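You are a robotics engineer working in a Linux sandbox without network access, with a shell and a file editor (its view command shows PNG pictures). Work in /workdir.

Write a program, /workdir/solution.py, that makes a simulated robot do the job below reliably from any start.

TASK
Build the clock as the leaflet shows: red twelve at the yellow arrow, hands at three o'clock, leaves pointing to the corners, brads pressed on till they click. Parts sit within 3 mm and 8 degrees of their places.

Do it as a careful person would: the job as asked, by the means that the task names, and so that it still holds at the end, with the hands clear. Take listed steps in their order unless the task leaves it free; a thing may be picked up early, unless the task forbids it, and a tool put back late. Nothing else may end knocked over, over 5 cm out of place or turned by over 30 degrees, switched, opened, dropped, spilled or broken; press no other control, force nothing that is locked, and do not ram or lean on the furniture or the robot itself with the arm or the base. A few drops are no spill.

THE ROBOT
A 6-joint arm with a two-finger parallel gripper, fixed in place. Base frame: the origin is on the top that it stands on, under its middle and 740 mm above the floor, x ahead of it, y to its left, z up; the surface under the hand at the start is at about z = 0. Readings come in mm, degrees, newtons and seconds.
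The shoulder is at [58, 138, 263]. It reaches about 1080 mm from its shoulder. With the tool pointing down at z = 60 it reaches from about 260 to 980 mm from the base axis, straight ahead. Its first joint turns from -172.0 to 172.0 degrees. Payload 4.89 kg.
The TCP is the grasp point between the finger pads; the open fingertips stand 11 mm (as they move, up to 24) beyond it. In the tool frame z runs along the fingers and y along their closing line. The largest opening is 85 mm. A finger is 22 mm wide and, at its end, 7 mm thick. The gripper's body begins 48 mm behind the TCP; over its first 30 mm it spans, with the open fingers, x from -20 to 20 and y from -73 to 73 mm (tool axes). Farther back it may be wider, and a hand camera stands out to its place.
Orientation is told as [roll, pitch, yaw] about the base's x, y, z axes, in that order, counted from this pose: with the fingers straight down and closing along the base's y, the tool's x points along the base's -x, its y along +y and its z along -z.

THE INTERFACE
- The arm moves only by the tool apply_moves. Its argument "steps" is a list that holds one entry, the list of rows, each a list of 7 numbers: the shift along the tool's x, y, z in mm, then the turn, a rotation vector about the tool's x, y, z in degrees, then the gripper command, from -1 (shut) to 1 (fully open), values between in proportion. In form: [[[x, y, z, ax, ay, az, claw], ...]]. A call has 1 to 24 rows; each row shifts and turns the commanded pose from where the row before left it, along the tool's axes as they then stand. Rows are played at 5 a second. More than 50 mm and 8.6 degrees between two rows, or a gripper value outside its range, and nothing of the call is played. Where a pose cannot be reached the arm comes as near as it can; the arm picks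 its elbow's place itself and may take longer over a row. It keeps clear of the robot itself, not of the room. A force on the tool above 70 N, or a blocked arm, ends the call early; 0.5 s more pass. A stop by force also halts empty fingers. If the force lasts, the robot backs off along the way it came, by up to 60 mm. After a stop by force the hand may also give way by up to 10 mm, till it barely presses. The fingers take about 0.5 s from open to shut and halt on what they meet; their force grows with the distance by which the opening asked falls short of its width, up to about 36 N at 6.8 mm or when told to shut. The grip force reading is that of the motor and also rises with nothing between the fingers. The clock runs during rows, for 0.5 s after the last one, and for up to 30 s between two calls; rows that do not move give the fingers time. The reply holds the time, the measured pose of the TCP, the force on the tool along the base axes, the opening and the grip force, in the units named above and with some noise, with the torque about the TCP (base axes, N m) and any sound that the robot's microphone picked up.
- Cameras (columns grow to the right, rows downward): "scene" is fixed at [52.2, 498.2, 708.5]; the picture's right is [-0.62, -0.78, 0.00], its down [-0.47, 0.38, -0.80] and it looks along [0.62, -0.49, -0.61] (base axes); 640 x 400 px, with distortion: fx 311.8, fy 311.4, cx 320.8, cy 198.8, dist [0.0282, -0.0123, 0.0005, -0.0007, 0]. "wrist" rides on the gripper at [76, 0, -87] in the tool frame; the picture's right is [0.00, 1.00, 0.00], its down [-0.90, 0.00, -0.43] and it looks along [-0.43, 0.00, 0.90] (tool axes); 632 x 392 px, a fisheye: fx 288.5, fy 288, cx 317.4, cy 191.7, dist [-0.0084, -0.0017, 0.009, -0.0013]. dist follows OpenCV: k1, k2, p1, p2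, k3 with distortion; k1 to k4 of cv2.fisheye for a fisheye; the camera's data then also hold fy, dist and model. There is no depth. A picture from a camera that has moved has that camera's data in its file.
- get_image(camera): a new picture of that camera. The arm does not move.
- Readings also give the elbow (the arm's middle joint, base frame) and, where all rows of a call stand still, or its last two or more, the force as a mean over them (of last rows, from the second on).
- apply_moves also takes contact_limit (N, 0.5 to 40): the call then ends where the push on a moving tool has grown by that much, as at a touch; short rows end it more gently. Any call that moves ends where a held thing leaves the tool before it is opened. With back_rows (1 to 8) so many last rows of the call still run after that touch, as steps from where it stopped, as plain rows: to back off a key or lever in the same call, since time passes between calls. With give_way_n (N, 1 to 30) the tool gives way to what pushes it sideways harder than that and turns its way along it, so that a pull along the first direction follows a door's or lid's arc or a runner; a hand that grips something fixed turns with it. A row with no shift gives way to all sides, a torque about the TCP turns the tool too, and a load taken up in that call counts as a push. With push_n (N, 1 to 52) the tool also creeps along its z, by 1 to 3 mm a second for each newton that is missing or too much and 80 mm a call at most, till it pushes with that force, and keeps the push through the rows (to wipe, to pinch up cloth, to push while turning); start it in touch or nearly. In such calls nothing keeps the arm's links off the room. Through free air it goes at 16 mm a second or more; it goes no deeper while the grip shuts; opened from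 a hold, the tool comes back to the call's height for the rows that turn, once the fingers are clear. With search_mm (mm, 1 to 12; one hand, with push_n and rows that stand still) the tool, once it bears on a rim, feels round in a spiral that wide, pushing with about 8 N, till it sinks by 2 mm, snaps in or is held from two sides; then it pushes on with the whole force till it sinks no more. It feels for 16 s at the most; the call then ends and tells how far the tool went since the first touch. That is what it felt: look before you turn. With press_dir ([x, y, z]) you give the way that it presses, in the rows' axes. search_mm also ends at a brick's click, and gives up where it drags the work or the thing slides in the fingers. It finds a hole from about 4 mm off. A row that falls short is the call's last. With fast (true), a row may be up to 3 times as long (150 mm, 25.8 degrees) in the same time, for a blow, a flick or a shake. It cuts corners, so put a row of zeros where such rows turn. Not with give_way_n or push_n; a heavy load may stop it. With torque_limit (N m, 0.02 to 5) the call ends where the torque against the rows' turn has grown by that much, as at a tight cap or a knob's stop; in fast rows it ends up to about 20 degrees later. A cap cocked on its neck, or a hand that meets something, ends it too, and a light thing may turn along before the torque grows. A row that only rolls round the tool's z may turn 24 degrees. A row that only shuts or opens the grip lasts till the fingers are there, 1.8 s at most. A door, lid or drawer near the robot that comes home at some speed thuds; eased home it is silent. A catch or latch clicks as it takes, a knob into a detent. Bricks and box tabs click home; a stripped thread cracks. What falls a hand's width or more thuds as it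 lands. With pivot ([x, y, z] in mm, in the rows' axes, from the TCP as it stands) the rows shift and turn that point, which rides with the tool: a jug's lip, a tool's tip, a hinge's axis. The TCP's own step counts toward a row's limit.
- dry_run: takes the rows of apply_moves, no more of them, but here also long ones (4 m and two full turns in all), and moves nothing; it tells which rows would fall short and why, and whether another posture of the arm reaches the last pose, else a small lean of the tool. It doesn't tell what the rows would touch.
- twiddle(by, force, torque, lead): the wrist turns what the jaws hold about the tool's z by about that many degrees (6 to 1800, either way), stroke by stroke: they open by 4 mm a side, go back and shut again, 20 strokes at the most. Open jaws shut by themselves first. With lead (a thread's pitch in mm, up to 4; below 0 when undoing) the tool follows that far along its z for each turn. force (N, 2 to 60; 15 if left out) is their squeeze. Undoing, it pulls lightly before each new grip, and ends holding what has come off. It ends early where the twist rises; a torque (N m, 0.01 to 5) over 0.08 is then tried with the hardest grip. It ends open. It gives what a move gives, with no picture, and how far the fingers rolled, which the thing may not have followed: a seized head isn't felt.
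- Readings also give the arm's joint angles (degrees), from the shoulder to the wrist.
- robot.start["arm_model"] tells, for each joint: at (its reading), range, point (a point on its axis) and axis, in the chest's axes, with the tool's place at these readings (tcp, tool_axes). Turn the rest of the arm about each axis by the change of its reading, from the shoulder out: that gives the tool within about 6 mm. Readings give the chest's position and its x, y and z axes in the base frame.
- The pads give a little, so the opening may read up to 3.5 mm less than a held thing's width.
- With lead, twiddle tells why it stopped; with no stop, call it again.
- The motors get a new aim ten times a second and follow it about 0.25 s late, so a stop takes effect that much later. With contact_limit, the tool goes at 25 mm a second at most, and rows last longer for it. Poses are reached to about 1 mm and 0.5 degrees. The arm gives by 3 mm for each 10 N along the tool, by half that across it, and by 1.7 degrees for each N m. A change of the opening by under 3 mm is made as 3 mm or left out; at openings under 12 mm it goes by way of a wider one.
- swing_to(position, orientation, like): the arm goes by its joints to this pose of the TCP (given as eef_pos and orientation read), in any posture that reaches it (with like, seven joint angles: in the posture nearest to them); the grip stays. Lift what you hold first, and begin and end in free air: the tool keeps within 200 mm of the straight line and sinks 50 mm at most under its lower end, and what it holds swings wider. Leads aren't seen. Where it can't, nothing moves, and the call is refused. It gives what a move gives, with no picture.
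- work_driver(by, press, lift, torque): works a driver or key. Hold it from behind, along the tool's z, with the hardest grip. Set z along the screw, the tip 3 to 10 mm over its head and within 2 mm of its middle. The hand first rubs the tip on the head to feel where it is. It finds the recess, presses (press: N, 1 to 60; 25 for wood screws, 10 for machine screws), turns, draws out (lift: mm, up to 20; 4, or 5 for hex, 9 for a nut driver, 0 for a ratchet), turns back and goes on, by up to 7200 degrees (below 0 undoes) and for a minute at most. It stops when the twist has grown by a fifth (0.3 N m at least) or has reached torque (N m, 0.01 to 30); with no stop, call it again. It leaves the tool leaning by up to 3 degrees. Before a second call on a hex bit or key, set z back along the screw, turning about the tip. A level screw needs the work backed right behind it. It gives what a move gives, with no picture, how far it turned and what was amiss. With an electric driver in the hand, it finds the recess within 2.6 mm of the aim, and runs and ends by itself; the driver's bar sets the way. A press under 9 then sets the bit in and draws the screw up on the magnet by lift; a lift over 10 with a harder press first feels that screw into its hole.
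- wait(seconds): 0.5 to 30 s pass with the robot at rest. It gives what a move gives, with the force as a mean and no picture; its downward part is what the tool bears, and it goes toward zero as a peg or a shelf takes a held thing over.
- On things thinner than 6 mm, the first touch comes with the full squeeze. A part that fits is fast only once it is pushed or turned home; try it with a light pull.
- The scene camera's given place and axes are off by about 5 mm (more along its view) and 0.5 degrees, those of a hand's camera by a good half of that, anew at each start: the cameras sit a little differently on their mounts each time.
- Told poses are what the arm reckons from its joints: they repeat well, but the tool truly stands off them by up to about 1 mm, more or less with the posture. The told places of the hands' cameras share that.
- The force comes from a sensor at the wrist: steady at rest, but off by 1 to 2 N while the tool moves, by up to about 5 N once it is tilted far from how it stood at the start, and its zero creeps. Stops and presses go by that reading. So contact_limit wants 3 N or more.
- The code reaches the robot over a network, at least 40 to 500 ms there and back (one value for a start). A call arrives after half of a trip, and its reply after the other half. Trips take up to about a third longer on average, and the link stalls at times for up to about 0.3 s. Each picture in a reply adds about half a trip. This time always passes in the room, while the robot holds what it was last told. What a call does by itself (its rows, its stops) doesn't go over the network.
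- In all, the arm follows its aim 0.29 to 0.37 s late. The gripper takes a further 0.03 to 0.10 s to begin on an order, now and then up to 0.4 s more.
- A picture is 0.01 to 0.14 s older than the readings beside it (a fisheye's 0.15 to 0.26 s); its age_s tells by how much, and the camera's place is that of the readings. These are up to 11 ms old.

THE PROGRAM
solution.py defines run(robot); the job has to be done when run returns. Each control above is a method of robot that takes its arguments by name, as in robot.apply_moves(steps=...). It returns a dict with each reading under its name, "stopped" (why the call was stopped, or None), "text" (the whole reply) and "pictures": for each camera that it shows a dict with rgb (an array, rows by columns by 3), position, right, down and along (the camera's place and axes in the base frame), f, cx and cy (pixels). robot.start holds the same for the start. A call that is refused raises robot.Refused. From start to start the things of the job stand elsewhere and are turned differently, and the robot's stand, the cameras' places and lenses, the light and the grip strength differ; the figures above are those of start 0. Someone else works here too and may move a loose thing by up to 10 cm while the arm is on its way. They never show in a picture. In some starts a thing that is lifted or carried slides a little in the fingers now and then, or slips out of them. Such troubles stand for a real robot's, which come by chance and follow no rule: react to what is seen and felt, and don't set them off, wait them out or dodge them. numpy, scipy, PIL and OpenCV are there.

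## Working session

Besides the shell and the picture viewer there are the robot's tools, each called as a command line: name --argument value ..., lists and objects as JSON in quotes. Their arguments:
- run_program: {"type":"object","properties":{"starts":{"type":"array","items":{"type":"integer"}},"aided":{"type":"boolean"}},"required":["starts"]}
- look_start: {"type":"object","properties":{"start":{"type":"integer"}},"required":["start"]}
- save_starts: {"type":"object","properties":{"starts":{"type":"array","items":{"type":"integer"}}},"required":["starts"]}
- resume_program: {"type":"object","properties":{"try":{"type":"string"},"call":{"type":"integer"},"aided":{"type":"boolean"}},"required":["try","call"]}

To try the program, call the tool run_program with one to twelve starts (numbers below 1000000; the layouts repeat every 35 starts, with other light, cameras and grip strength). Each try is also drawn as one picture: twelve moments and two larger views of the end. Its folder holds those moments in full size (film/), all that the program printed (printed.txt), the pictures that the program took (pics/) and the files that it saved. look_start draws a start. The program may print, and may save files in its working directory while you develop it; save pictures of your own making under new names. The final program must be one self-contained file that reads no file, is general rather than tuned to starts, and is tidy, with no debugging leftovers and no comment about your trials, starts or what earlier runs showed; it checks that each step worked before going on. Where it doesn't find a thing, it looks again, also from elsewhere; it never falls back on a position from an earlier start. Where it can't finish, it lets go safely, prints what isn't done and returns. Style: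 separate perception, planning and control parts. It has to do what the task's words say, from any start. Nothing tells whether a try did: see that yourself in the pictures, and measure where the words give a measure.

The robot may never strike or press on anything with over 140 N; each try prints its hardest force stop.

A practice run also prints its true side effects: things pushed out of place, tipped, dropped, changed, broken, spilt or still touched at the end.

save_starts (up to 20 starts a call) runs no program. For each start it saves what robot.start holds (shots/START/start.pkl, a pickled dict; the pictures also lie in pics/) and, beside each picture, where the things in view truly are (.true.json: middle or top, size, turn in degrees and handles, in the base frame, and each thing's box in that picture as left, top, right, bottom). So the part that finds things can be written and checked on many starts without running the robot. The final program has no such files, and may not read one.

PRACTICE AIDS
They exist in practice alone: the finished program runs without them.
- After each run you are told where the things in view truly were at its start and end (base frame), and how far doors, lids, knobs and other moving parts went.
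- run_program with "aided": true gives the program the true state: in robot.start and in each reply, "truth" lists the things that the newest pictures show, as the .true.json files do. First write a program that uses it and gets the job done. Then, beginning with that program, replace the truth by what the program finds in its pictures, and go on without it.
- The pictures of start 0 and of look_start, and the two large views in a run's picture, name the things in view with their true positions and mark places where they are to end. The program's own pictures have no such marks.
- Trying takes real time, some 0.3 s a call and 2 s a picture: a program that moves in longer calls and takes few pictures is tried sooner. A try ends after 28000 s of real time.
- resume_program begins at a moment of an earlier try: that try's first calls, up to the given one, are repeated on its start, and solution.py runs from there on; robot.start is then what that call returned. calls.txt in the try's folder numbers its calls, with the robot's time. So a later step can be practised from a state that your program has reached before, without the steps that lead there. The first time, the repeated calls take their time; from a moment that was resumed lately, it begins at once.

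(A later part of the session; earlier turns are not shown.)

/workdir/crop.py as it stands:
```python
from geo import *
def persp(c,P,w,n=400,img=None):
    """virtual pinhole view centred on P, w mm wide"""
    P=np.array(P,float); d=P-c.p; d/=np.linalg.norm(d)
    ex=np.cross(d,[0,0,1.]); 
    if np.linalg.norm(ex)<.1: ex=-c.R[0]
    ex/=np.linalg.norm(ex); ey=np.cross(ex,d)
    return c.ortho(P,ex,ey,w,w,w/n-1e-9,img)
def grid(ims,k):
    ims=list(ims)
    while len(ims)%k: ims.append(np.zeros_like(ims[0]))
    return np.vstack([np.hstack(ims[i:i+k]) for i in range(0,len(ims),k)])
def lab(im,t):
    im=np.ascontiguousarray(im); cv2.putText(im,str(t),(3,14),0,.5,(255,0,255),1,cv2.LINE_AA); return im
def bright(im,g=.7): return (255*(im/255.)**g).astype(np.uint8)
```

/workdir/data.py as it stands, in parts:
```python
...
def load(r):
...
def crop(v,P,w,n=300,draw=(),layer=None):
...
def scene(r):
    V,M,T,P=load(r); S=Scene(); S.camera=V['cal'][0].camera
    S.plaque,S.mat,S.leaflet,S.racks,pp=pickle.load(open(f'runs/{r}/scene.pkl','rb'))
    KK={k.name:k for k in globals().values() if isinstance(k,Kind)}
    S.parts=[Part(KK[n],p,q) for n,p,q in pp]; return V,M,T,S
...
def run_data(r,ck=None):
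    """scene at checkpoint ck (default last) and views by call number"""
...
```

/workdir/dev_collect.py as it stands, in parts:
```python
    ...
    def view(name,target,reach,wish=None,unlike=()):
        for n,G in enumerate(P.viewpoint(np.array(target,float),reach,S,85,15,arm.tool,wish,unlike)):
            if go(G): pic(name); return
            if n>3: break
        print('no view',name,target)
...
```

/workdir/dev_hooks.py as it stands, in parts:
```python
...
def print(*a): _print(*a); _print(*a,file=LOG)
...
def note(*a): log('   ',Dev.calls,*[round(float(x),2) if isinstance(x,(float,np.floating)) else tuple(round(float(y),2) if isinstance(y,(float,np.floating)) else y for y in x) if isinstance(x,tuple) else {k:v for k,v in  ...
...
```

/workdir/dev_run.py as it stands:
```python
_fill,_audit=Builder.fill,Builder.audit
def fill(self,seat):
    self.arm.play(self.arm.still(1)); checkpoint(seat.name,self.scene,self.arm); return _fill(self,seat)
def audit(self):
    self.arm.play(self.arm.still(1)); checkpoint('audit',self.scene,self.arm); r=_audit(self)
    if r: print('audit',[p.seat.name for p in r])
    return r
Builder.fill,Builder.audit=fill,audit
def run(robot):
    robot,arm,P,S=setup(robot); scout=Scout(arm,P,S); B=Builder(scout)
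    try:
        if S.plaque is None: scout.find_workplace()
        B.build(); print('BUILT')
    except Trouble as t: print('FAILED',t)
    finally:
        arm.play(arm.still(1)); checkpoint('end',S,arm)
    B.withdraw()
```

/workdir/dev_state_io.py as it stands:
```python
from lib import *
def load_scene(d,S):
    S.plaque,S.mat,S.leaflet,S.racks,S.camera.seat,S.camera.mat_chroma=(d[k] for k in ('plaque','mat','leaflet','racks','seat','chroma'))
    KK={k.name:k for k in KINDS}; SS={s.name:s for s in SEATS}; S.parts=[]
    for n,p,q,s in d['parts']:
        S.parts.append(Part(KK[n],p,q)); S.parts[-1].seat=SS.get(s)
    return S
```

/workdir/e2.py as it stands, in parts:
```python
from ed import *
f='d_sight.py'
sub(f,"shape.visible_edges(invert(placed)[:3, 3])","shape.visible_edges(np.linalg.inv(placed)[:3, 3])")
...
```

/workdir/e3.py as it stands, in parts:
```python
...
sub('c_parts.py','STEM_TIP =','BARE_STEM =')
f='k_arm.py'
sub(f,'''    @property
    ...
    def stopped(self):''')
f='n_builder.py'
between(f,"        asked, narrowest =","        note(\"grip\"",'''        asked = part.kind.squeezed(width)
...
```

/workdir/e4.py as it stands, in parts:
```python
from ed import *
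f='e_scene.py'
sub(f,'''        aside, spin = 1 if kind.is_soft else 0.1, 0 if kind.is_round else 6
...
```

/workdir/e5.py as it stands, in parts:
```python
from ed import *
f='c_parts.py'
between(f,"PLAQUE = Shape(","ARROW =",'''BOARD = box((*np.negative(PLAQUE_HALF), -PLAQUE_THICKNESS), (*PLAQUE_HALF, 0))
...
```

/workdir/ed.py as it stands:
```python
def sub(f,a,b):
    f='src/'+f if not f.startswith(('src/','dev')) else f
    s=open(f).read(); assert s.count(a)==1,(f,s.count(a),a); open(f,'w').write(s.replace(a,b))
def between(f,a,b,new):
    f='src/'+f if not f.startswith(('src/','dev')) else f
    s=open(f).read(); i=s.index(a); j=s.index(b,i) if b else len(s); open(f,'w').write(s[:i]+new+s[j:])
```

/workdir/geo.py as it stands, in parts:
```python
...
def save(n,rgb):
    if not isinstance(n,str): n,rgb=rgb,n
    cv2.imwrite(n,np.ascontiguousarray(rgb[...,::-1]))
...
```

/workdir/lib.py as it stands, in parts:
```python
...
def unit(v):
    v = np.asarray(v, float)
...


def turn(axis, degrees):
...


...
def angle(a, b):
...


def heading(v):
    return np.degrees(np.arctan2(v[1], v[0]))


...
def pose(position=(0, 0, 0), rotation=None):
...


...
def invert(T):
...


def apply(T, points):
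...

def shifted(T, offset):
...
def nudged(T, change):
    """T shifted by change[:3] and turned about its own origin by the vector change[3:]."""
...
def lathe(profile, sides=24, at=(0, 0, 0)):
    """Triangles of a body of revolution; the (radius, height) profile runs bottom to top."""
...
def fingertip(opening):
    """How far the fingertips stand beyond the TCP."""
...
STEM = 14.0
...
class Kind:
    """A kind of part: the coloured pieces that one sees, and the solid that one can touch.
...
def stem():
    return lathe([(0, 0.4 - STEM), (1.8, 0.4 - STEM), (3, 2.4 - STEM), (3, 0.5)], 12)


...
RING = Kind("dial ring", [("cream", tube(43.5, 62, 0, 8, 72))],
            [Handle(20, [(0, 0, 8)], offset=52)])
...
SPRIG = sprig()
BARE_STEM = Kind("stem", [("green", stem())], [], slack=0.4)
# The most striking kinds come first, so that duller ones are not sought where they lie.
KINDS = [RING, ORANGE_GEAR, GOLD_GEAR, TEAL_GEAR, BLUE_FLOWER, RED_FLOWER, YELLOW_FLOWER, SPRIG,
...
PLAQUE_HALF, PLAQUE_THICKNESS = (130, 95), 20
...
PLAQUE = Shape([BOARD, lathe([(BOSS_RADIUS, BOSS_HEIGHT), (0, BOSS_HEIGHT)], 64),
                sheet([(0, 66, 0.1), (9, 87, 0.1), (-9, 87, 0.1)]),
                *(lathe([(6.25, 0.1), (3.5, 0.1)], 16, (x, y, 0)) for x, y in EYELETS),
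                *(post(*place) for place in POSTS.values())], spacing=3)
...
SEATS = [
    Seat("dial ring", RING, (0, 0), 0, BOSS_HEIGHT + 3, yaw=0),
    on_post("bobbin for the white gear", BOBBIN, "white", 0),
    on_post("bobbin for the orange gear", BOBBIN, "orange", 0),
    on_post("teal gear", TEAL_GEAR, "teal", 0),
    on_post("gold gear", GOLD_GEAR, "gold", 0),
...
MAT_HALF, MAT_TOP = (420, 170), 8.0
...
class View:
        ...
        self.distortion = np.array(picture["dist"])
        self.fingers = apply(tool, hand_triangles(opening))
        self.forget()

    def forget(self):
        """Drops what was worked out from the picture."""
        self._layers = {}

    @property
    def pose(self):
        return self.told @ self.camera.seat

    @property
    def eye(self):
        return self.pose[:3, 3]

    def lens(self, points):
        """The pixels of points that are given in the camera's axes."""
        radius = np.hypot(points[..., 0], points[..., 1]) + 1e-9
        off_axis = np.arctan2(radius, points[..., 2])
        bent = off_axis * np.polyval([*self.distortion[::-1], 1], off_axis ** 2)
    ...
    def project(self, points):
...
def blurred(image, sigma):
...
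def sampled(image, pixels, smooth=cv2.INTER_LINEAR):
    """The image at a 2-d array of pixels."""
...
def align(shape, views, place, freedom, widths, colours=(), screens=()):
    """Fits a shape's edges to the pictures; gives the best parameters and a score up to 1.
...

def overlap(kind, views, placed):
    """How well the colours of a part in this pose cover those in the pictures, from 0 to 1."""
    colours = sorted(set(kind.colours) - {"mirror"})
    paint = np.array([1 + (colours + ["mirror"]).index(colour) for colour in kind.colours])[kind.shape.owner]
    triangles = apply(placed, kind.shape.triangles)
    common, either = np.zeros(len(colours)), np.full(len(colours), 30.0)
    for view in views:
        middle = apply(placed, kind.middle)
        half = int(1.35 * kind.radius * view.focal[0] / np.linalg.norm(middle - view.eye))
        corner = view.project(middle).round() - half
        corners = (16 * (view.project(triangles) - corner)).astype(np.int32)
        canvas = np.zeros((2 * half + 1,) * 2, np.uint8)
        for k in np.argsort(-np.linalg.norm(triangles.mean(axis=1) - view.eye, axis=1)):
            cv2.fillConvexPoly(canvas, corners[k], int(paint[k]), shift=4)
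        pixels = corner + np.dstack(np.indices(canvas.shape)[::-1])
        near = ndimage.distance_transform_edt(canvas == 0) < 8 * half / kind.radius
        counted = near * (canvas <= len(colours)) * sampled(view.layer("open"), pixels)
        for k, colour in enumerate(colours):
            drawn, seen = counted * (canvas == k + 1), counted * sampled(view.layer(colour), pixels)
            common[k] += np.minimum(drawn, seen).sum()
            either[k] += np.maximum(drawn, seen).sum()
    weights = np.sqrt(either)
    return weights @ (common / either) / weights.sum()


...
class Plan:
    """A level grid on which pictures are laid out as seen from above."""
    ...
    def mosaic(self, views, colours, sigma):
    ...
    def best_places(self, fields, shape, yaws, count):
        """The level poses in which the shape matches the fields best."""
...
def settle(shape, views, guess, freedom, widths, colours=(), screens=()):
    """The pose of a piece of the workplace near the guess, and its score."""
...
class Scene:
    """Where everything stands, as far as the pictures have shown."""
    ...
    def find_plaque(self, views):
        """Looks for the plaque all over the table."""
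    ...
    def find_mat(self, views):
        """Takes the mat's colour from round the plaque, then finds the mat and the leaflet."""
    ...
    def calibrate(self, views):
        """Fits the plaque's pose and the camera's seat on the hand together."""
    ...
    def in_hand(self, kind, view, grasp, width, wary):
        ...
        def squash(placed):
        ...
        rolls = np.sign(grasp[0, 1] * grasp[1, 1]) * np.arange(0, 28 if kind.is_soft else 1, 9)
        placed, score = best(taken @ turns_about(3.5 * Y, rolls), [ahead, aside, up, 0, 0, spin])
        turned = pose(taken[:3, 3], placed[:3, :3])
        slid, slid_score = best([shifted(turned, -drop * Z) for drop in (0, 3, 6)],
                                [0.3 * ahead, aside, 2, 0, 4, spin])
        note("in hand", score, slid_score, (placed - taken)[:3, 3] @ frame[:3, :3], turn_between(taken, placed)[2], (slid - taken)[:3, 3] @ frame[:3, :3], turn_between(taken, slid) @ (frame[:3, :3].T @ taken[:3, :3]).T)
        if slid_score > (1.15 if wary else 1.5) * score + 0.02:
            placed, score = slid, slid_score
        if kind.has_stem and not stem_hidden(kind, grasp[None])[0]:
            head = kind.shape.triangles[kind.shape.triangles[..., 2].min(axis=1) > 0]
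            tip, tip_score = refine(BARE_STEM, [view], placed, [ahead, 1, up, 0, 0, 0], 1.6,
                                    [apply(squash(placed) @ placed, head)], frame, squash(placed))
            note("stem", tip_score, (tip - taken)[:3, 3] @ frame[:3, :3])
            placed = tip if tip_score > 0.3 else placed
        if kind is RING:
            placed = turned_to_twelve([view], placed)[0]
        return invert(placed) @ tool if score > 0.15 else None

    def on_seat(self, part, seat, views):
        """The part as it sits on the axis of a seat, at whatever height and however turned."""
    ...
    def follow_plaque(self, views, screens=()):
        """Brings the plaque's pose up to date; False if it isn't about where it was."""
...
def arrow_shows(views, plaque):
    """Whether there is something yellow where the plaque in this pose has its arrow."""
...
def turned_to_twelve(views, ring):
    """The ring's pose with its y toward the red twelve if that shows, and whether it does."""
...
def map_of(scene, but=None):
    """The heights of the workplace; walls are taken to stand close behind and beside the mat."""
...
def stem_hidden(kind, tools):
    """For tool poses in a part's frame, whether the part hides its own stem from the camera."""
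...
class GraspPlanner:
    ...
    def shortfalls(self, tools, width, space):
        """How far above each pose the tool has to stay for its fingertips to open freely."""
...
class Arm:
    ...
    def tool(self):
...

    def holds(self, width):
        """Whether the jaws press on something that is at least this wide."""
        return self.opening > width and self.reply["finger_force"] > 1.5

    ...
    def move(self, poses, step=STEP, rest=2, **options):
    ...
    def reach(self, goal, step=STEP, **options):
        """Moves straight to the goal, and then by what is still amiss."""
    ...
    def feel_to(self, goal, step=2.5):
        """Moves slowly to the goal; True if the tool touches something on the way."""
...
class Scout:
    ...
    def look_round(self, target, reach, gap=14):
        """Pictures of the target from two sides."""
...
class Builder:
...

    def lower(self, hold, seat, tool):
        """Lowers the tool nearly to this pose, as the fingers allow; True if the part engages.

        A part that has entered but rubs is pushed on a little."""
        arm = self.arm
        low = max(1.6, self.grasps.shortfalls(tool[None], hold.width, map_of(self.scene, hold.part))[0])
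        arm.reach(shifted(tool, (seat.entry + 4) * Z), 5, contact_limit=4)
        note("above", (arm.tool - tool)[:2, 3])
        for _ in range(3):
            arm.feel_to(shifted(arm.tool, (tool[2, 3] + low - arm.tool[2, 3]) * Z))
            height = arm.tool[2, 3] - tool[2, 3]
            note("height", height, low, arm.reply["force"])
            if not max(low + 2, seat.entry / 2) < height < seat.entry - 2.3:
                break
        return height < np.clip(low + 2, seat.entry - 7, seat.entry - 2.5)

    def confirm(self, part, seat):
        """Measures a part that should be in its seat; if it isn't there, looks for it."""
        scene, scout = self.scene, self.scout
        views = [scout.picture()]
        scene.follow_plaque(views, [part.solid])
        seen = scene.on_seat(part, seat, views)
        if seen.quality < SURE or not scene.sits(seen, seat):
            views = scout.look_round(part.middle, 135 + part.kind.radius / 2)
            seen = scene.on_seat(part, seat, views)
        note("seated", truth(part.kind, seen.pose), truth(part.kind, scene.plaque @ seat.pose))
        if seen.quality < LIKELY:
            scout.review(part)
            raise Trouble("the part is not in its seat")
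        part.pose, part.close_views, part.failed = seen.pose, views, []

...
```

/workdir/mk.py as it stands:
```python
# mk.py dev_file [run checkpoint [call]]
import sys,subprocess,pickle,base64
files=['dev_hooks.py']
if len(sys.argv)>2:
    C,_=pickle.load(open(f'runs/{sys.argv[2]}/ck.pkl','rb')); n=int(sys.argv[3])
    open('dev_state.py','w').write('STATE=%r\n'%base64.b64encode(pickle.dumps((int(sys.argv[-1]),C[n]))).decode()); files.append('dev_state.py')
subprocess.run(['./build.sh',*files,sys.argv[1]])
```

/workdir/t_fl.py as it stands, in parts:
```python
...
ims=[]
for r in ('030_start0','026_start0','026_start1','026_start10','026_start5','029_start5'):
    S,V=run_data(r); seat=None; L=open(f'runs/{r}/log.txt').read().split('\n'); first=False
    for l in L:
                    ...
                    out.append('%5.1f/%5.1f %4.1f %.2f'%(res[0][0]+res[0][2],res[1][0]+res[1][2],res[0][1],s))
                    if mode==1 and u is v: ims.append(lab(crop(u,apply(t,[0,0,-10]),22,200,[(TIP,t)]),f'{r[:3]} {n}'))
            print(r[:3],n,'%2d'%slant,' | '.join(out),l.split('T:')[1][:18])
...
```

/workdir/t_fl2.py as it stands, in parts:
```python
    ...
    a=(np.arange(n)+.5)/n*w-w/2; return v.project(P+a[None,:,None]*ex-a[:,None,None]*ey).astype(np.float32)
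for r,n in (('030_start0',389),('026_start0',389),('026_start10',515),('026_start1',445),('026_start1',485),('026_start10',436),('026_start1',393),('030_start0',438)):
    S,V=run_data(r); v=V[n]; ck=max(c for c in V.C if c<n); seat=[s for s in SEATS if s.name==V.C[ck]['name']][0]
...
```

View /workdir/v/fl.png

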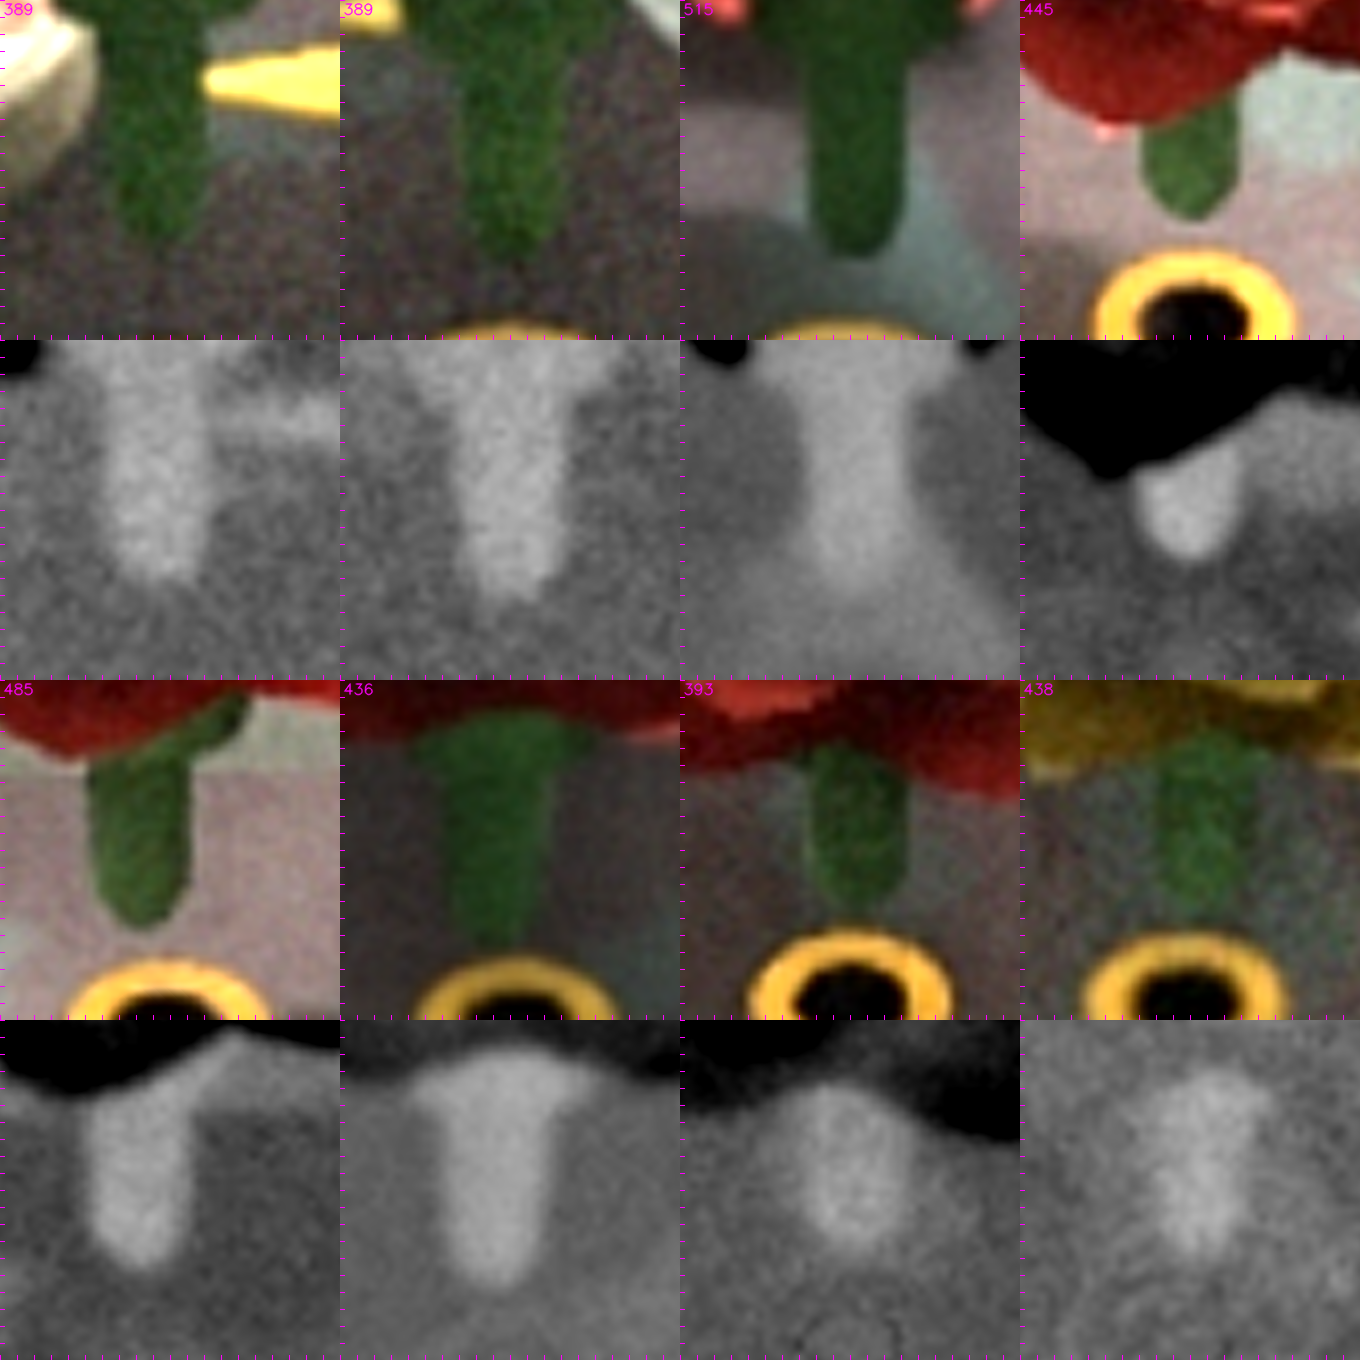

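```bash
cd /workdir && cat > t_fl3.py <<'E'
import lib; lib.note=lambda *a:None
from data import *
END=np.unique(lathe([(1.5,-14),(3,-11),(3,0)],16).reshape(-1,3).round(3),axis=0)
def stem_end(view, placed, mode=0):
    """The point, as far away as expected, at which the end of a part's stem shows, and how well."""
    cell, tip = 0.2, apply(placed, -STEM * Z)
    sight = unit(tip - view.eye)
    across = unit(np.cross(sight, placed[:3, 2]))
    axes = np.array([across, np.cross(sight, across)])      # right, down
    grid = np.dstack(np.meshgrid(np.arange(-9, 9.1, cell), np.arange(-8, 8.1, cell)))
    rgb = sampled(view.rgb.astype(np.float32), view.project(tip + grid @ axes), cv2.INTER_CUBIC)
    outline = cv2.convexHull((16 * ((apply(placed, END) - tip) @ axes.T + (5, 3.6)) / cell).astype(np.int32))
    template = blurred(cv2.fillConvexPoly(np.zeros((37, 51), np.float32), outline, 1, shift=4), 2.5)
    green = np.clip(rgb @ np.float32((-2, 3, -1)) / 3, -15, None)
    scores = cv2.matchTemplate(green, template, cv2.TM_CCOEFF_NORMED if mode==0 else cv2.TM_CCOEFF)
    _, score, _, at = cv2.minMaxLoc(scores)
    return tip + (np.array(at) * cell + (5 - 9, 3.6 - 8)) @ axes, score
TIP=Kind("tip",[("green",lathe([(0,-14),(1.5,-14),(3,-11),(3,-8)],12))],[],slack=0.4)
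ims=[]
for r in ('030_start0','026_start0','026_start1','026_start10','026_start5','029_start5'):
    S,V=run_data(r); seat=None; L=open(f'runs/{r}/log.txt').read().split('\n'); first=False
    for l in L:
        if l.startswith('=='): seat=[s for s in SEATS if ' '+s.name+' t=' in l]; seat=seat and seat[0]
        if ' take ' in l: first=True
        if ' before ' in l and seat and seat.kind.has_stem and first and seat.kind is not SPRIG:
            first=False; n=int(l.split()[0]); k=V.numbers.index(n); v=V[n]; v0=V[V.numbers[k-1]]
            ck=max(c for c in V.C if c<n); P=V.C[ck]['plaque']
            home=shifted(P@seat.pose,24*Z); grasp=invert(home)@v.tool; out=[]
            for mode in (0,1):
                for u in (v0,v):
                    taken=u.tool@invert(grasp); tool=u.tool
                    frame=pose(apply(tool,(fingertip(35)-5)*Z),turn(Z,heading(tool[:3,1])-90))
                    slant=angle(frame[:3,3]-u.eye,-Z)
                    if slant<20: continue
                    p,s=stem_end(u,taken,mode); tip=apply(taken,-14*Z); nrm=Z if slant<59 else frame[:3,0]
                    q=u.eye+(p-u.eye)*((tip-u.eye)@nrm)/((p-u.eye)@nrm); d=(q-tip)@frame[:3,:3]
                    out.append('%5.1f %4.1f %7.2f'%(d[0]+d[2],d[1],s))
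                    if mode==0 and u is v: ims.append(lab(crop(u,q+3*Z,22,200,[(TIP,shifted(taken,q-tip))]),f'{r[:3]} {n}'))
            print(r[:3],n,'%2d'%slant,' | '.join(out),l.split('T:')[1][:18])
save('v/fl.png',grid(ims,7))
E
OMP_NUM_THREADS=1 python3 t_fl3.py
```

```text
030 389 78   0.2  0.8    0.97 |   0.0  0.8    0.96 |   0.9  0.8 5373.08 |   0.4  0.8 4133.48 [-0.3  0.1 -0.7] y
030 412 54  -0.9  0.4    0.95 |  -0.6  0.0    0.92 |  -0.9  0.2 4666.08 |   0.0  0.2 3307.86 [0.3 0.4 0.2] yaw+
030 438 54   0.6 -1.4    0.88 |  -0.0 -0.6    0.93 |   1.8 -1.4 9052.58 |   0.3 -0.6 3530.82 [ 1.  -0.2 -1. ] y
030 472 55  -0.6 -1.0    0.97 |  -0.3 -0.6    0.96 |  -0.3 -1.0 5245.85 |   0.6 -0.4 4545.34 [1.5 0.4 0.2] yaw+
026 389 72  -1.1 -0.6    0.94 |  -1.1 -0.2    0.96 |  -0.7 -0.4 4909.69 |  -0.5 -0.4 4274.80 [-0.2  0.3 -0.1] y
026 412 54   0.9  0.4    0.95 |   1.2  0.6    0.92 |   1.2  0.4 4454.12 |   1.5  0.8 3129.50 [0.3 0.2 0.1] yaw+
026 435 54  -0.6 -1.6    0.93 |  -1.2 -1.4    0.93 |  -0.3 -1.6 9664.70 |  -1.2 -1.4 3232.11 [ 1.3 -0.3 -0.5] y
026 471 54  -0.6 -2.0    0.97 |  -0.9 -1.6    0.95 |   0.0 -2.0 4833.67 |  -0.6 -1.8 4143.44 [ 1.3  0.3 -0.3] y
026 512 66  -0.5 -0.8    0.95 |  -0.5 -1.0    0.97 |   0.5 -1.0 5280.66 |  -0.2 -1.0 4296.09 [ 0.2 -0.5  0.8] y
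026 376 54  -0.3 -1.4    0.97 |  -0.0 -1.0    0.97 |  -0.0 -1.4 4418.67 |   0.3 -1.0 3767.54 [-1.2  1.1  0.9] y
026 393 54  -0.0 -0.4    0.97 |   0.3 -0.2    0.95 |   0.6 -0.4 6912.44 |   0.3 -0.2 3589.22 [-0.1  0.8  0. ] y
026 428 54  -2.3  0.9    0.98 |  -2.3  0.6    0.94 |  -2.0  0.8 7078.15 |  -2.3  0.5 4816.13 [ 0.9 -1.2 -0.5] y
026 445 54   1.2 -0.0    0.98 |   1.4 -0.0    0.98 |   1.4  0.2 5733.07 |   1.7 -0.0 6590.26 [-0.1  0.7  0. ] y
026 485 60  -0.9  2.0    0.99 |  -0.7  1.8    0.98 |  -0.4  2.0 7962.75 |  -0.2  1.8 5490.12 [ 0.4  0.  -0. ] y
026 377 54  -0.3 -1.4    0.95 |   0.6 -1.2    0.98 |   0.3 -1.4 4524.53 |   0.9 -1.2 3453.66 [ 0.1 -0.2 -0.1] y
026 394 54  -0.6 -0.8    0.98 |  -0.3 -0.8    0.97 |  -0.3 -0.8 5305.39 |   0.3 -0.8 3940.38 [ 1.3 -0.6  0.2] y
026 436 60  -2.5  1.2    0.97 |  -2.0  1.0    0.97 |  -2.3  1.2 4295.77 |  -1.0  1.0 3883.26 [0.2 0.3 0. ] yaw+
026 515 72   0.2 -0.6    0.94 |  -0.9 -0.6    0.92 |   0.4 -0.6 8862.75 |   0.9 -0.4 2392.19 [0.4 0.3 0.5] yaw+
026 571 60  -1.5  0.2    0.98 |  -1.5  0.2    0.98 |  -1.0  0.2 4470.74 |  -1.0  0.2 4787.83 [ 0.7 -0.3  0.7] y
026 387 55  -1.2  0.5    0.97 |  -1.7  0.9    0.97 |  -0.9  0.4 3853.56 |  -1.1  0.9 3077.00 [0.3 0.1 0.5] yaw+
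026 407 55  -0.2  0.8    0.98 |  -0.5  0.6    0.96 |   0.1  0.8 6418.14 |   0.1  0.8 3594.67 [ 0.4 -0.1 -0.2] y
026 427 55   2.7  0.6    0.93 |   2.7  0.9    0.95 |   2.7  0.8 6794.24 |   3.3  0.6 4074.92 [-1.1  0.3  0.3] y
026 477  2  [ 0.3  0.7 -0.5] y
```

View /workdir/v/fl.png

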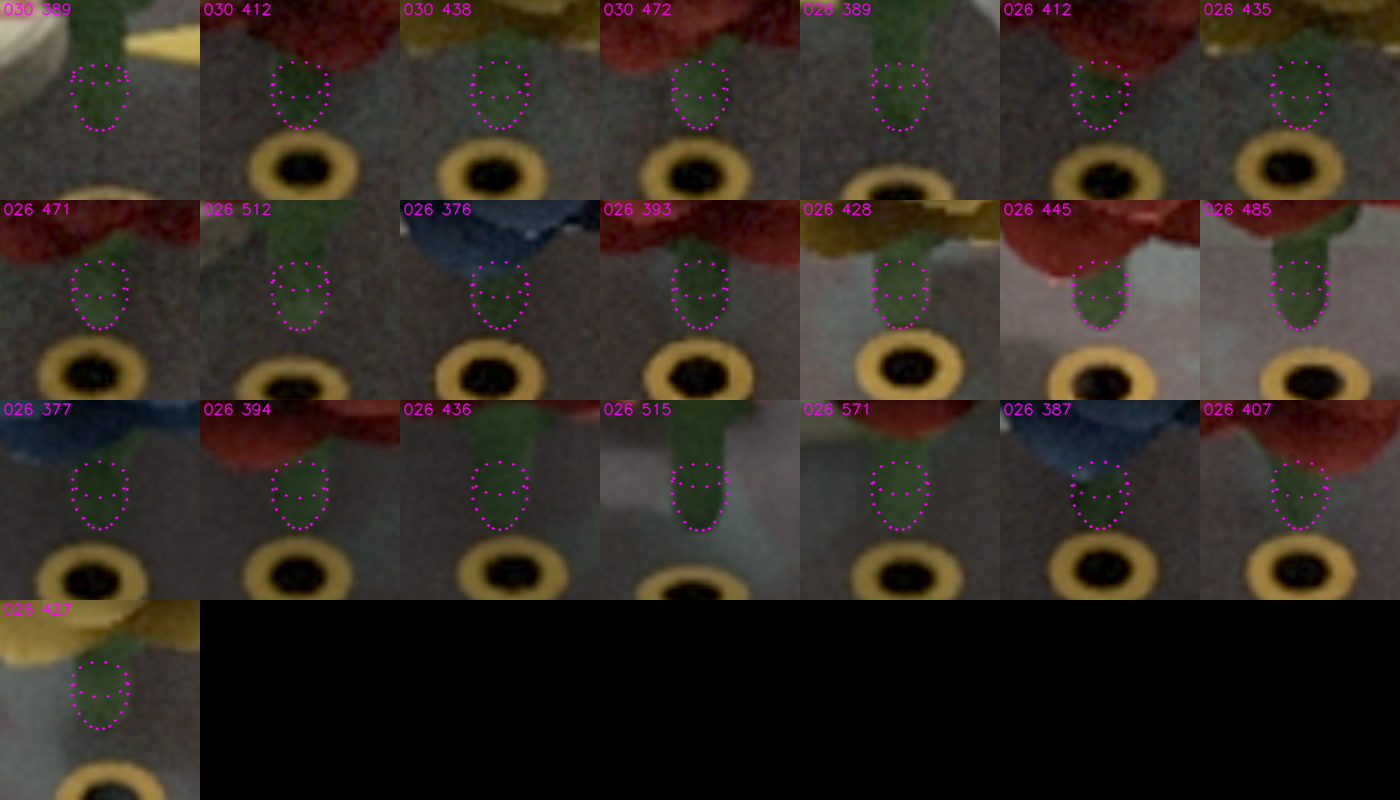

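```bash
cd /workdir && cat > e1.py <<'E'
from ed import *
sub('c_parts.py','''    return lathe([(0, 0.4 - STEM), (1.8, 0.4 - STEM), (3, 2.4 - STEM), (3, 0.5)], 12)''','''    return lathe([(0, -STEM), (1.5, -STEM), (3, 3 - STEM), (3, 0.5)], 12)''')
sub('c_parts.py','''BARE_STEM = Kind("stem", [("green", stem())], [], slack=0.4)
''','')
sub('d_sight.py','''def overlap(kind''','''def stem_end(view, placed):
    """Where the end of a part's stem shows, at the expected distance, and how well it matches."""
    cell, end = 0.2, apply(placed, -STEM * Z)
    sight = unit(end - view.eye)
    right = unit(np.cross(sight, placed[:3, 2]))
    axes, window, anchor = np.array([right, np.cross(sight, right)]), (9, 8), np.array([5, 3.6])
    grid = np.dstack(np.meshgrid(*(np.arange(-half, half + cell / 2, cell) for half in window)))
    rgb = sampled(view.rgb.astype(np.float32), view.project(end + grid @ axes), cv2.INTER_CUBIC)
    green = np.maximum(rgb @ np.float32((-2, 3, -1)), -45)    # brass and grey look alike in this
    outline = ((apply(placed, stem().reshape(-1, 3)) - end) @ axes.T + anchor) / cell
    template = cv2.fillConvexPoly(np.zeros((37, 51), np.float32),
                                  cv2.convexHull((16 * outline).astype(np.int32)), 1, shift=4)
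    _, score, _, at = cv2.minMaxLoc(
        cv2.matchTemplate(green, blurred(template, 2.5), cv2.TM_CCOEFF_NORMED))
    return end + (np.array(at) * cell + anchor - window) @ axes, score


def overlap(kind''')
between('e_scene.py','''        if kind.has_stem and not stem_hidden(kind, grasp[None])[0]:''','''        if kind is RING:
            placed = turned_to_twelve([view], placed)[0]''','''        if kind.has_stem and not stem_hidden(kind, grasp[None])[0]:
            end, drawn = apply(placed, -STEM * Z), squash(placed)
            seen, match = stem_end(view, drawn @ placed)
            ray = apply(np.linalg.inv(drawn), seen) - view.eye
            weighted = ray * (1, 1, 8 if ahead else 1)
            seen = view.eye + ray * (weighted @ (end - view.eye)) / (weighted @ ray)
            note("stem", match, (seen - end) @ frame[:3, :3])
            placed = shifted(placed, (seen - end) * (match > 0.8))
''')
between('n_builder.py','''    def lower(self''','''    def confirm(''','''    def lower(self, hold, seat, tool):
        """Lowers the tool nearly to this pose, as the fingers allow; True if the part engages.

        A part that has entered but rubs is moved the way that it is pushed, and lowered on. A stem
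        that lands beside its hole tells how far down it reaches."""
        arm = self.arm
        low = max(1.6, self.grasps.shortfalls(tool[None], hold.width, map_of(self.scene, hold.part))[0])
        arm.reach(shifted(tool, (seat.entry + 4) * Z), 5, contact_limit=4)
        note("above", (arm.tool - tool)[:2, 3])
        free = arm.force
        for _ in range(4):
            push = (arm.force - free) * (1, 1, 0)
            aside = unit(push) * (np.linalg.norm(push) > 1.5)
            if aside.any():
                arm.move([shifted(arm.tool, 1.1 * aside)], rest=0)
            arm.feel_to(shifted(arm.tool, (tool[2, 3] + low - arm.tool[2, 3]) * Z))
            height = arm.tool[2, 3] - tool[2, 3]
            note("height", height, low, arm.force - free)
            if not max(low + 2, seat.entry / 2) < height < seat.entry - 2.3:
                break
        if hold.part.kind.has_stem and abs(height - seat.entry) < 3:
            hold.grasp = shifted(hold.grasp, (height - seat.entry + 0.4) * Z)
        return height < np.clip(low + 2, seat.entry - 7, seat.entry - 2.5)

''')
sub('k_arm.py','''    def holds(self''','''    @property
    def force(self):
        return np.array(self.reply["force"])

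    def holds(self''')
sub('n_builder.py','''            views = scout.look_round(part.middle, 135 + part.kind.radius / 2)
            seen = scene.on_seat(part, seat, views)
''','''            views = scout.look_round(part.middle, 135 + part.kind.radius / 2)
            scene.follow_plaque(views, [part.solid])
            seen = scene.on_seat(part, seat, views)
''')
E
python3 e1.py; ./build.sh; cat > t_pl.py <<'E'
import lib; lib.note=lambda *a:None
from data import *
import time
for r in ('026_start0','026_start1','026_start10','026_start5','024_start3'):
    S0,V=run_data(r,min(pickle.load(open(f'runs/{r}/ck.pkl','rb'))[0])); S=Scene()
    vs=[V[n] for n in V.numbers[:10]]
    for v in vs: v.camera=S.camera
    plan = Plan((450, 0), 600, 2.5, MAT_TOP + PLAQUE_THICKNESS); views=vs[:3]
    guesses = plan.best_places(plan.mosaic(views, [], 1.5), PLAQUE, range(0, 360, 4), 4)
    fits = [settle(PLAQUE, views, guess @ pose(rotation=turn(Z, h)),[9, 9, 5, 0, 0, 3], (8, 5, 3, 2)) for guess in guesses for h in (0, 180)]
    print(r,[(round(s,2),arrow_shows(views,T)) for T,s in fits])
    print(S.find_plaque(vs[:3]),S.find_mat(vs[:3]),(S.plaque-S0.plaque)[:3,3])
    def place(values, view): return invert(view.told @ nudged(np.eye(4), values[6:])) @ nudged(S.plaque, values)
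    x,s=align(PLAQUE,vs[3:],place,[8, 8, 8, 0.05, 0.05, 2, 4, 4, 4, 0.5, 0.5, 0.5],(7, 5, 4, 2.5, 1.5, 1, 0.5, 0.3, 0.3))
    S.calibrate(vs[3:]); print(round(s,2),(S.plaque-S0.plaque)[:3,3],S.plaque[2,3],(S.camera.seat-S0.camera.seat)[:3,3])
E
OMP_NUM_THREADS=1 python3 t_pl.py
```

```text
026_start0 [(np.float64(0.68), True), (np.float64(0.53), False), (np.float64(0.53), False), (np.float64(0.68), True), (np.float64(0.68), True), (np.float64(0.53), False), (np.float64(0.53), False), (np.float64(0.68), True)]
True True [  4.85  -2.98 -11.54]
0.77 [ 0.01 -0.01  0.07] 28.633360648270738 [ 0.01  0.03 -0.07]
026_start1 [(np.float64(0.76), True), (np.float64(0.56), False), (np.float64(0.56), False), (np.float64(0.76), True), (np.float64(0.76), True), (np.float64(0.56), False), (np.float64(0.56), False), (np.float64(0.76), True)]
True True [-0.26 -3.55  3.39]
0.81 [0.   0.   0.06] 28.252025372057368 [-0.03  0.05 -0.06]
026_start10 [(np.float64(0.8), True), (np.float64(0.59), False), (np.float64(0.59), False), (np.float64(0.8), True), (np.float64(0.8), True), (np.float64(0.59), False), (np.float64(0.8), True), (np.float64(0.59), False)]
True True [-0.59 -0.33 -0.61]
0.79 [ 0.   -0.01  0.08] 28.324786008998093 [-0.04  0.06 -0.09]
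026_start5 [(np.float64(0.7), True), (np.float64(0.53), False), (np.float64(0.53), False), (np.float64(0.7), True), (np.float64(0.7), True), (np.float64(0.53), False), (np.float64(0.53), False), (np.float64(0.7), True)]
True True [-3.16 -5.15  9.84]
0.76 [ 0.   -0.    0.08] 27.97926720182886 [-0.06  0.06 -0.09]
024_start3 [(np.float64(0.78), True), (np.float64(0.54), False), (np.float64(0.78), True), (np.float64(0.54), False), (np.float64(0.54), False), (np.float64(0.78), True), (np.float64(0.54), False), (np.float64(0.78), True)]
True True [ 3.12  2.38 -9.07]
0.77 [ 0.01 -0.02  0.16] 27.637153578297486 [-0.03  0.07 -0.16]
```

```bash
cd /workdir && python3 mk.py dev_run.py && python3 -m pyflakes solution.py 2>/dev/null | head; python3 tl.py 2>/dev/null | cut -c1-170 | head -36
```

```text
0 16 plq [477.0, 88.0, 35.0] -135.0 eef [498.6, 141.0, 279.6] [-0.1, -0.1, 0.0] chest [0.2, 0.0, 262.8] cam [ 52.2 498.2 708.5] 288.5
      [('orangege', 9, -1.0), ('bluefl', 55, -8.0), ('greensp', 172, -4.0), ('greensp', 90, -11.0)]
1 16 plq [442.0, 53.0, 35.0] -135.0 eef [501.6, -118.8, 293.2] [0.0, 0.1, 0.0] chest [-0.0, -0.1, 263.3] cam [401.  497.5 707.6] 288.5
      [('orangege', 12, 0.0), ('whitege', 14, -1.0), ('greensp', 90, -11.0)]
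2 16 plq [442.0, 53.0, 35.0] -135.0 eef [515.0, -177.8, 333.9] [0.0, 0.0, 0.0] chest [-0.1, 0.1, 263.0] cam [400.8 497.6 708.2] 288.5
      [('orangege', 9, -1.0)]
3 16 plq [443.0, 61.0, 35.0] -134.0 eef [567.8, 288.9, 353.0] [0.0, 0.0, -0.1] chest [0.1, -0.2, 263.1] cam [222.4 647.8 548.5] 288.5
      []
4 16 plq [442.0, 53.0, 35.0] -135.0 eef [635.4, 110.4, 274.0] [-0.1, 0.1, -0.1] chest [0.2, 0.0, 263.1] cam [221.5 497.5 548.1] 288.5
      [('whitege', 14, -2.0), ('greensp', 67, -8.0)]
5 16 plq [442.0, 53.0, 35.0] -135.0 eef [408.9, -383.2, 314.7] [0.0, 0.0, 0.0] chest [-0.1, -0.0, 263.0] cam [400.  497.4 548.3] 288.5
      [('woodenbo', 90, -3.0), ('redfl', 180, 0.0), ('greensp', 90, -4.0)]
6 16 plq [405.0, 60.0, 35.0] 134.0 eef [457.4, -408.1, 276.1] [0.0, 0.0, 0.0] chest [-0.1, 0.3, 263.0] cam [399.8 647.4 549.3] 288.5
      []
7 16 plq [442.0, 53.0, 35.0] -135.0 eef [397.3, 182.6, 275.0] [0.1, 0.0, 0.4] chest [-0.1, 0.1, 263.0] cam [  49.7 -497.9  707.3] 288.5
      [('greensp', 90, -11.0)]
8 16 plq [477.0, 88.0, 35.0] -135.0 eef [394.3, 411.5, 286.5] [0.0, 0.0, 0.0] chest [-0.0, 0.1, 262.9] cam [  52.9 -499.   548.8] 288.5
      [('greensp', 90, -4.0)]
9 16 plq [513.0, 124.0, 35.0] -135.0 eef [434.3, -125.9, 322.1] [0.0, -0.1, 0.0] chest [-0.0, 0.0, 263.2] cam [222.4 498.4 548.6] 288.5
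      [('orangege', 11, -2.0), ('redfl', 180, 0.0), ('greensp', 90, -11.0)]
10 16 plq [450.0, -275.0, 35.0] -180.0 eef [446.8, -122.3, 306.1] [0.0, 0.0, 0.0] chest [-0.0, 0.1, 262.9] cam [398.5 497.1 709.2] 288.5
      [('orangege', 13, -2.0), ('redfl', 65, -13.0), ('yellowfl', 180, 0.0), ('greensp', 90, -11.0)]
11 16 plq [477.0, 88.0, 35.0] -135.0 eef [522.2, -326.9, 342.0] [0.0, 0.0, 0.0] chest [-0.2, -0.2, 262.9] cam [  52.7 -500.   547.7] 288.5
      [('whitege', 14, 0.0), ('redfl', 55, -16.0), ('yellowfl', 55, -19.0)]
12 16 plq [442.0, 53.0, 35.0] -135.0 eef [566.1, -81.5, 293.3] [0.0, 0.0, 0.1] chest [0.2, 0.1, 263.0] cam [  52.1 -498.4  548.4] 288.5
      [('greensp', 90, -11.0)]
13 16 plq [442.0, 53.0, 35.0] -135.0 eef [411.1, 427.3, 285.5] [0.0, 0.0, 0.0] chest [-0.0, -0.1, 263.0] cam [  50.  -497.2  548.5] 288.5
      [('yellowfl', 38, -12.0), ('greensp', 172, -4.0)]
14 16 plq [442.0, 53.0, 35.0] -135.0 eef [411.1, 191.2, 262.0] [0.0, 0.0, -0.1] chest [-0.1, 0.1, 262.9] cam [  52.6 -499.7  707.6] 288.5
      [('orangege', 10, -2.0), ('bluefl', 55, -8.0), ('greensp', 90, -4.0)]
15 16 plq [449.0, 104.0, 35.0] 138.0 eef [617.8, 27.9, 257.0] [0.0, 0.0, 0.0] chest [0.0, -0.2, 262.8] cam [222.1 498.4 709.3] 288.5
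      [('redfl', 180, 0.0), ('redfl', 73, -11.0), ('greensp', 90, -11.0)]
16 16 plq [442.0, 53.0, 35.0] -135.0 eef [531.0, 73.0, 276.2] [0.0, 0.0, 0.0] chest [-0.1, -0.0, 262.8] cam [222.4 499.  708.4] 288.5
      [('greensp', 90, -10.0)]
17 16 plq [442.0, 53.0, 35.0] -135.0 eef [472.2, -293.9, 289.1] [0.0, 0.0, 0.0] chest [-0.1, -0.0, 263.0] cam [400.3 647.  548.9] 288.5
      [('greensp', 24, -15.0)]
```

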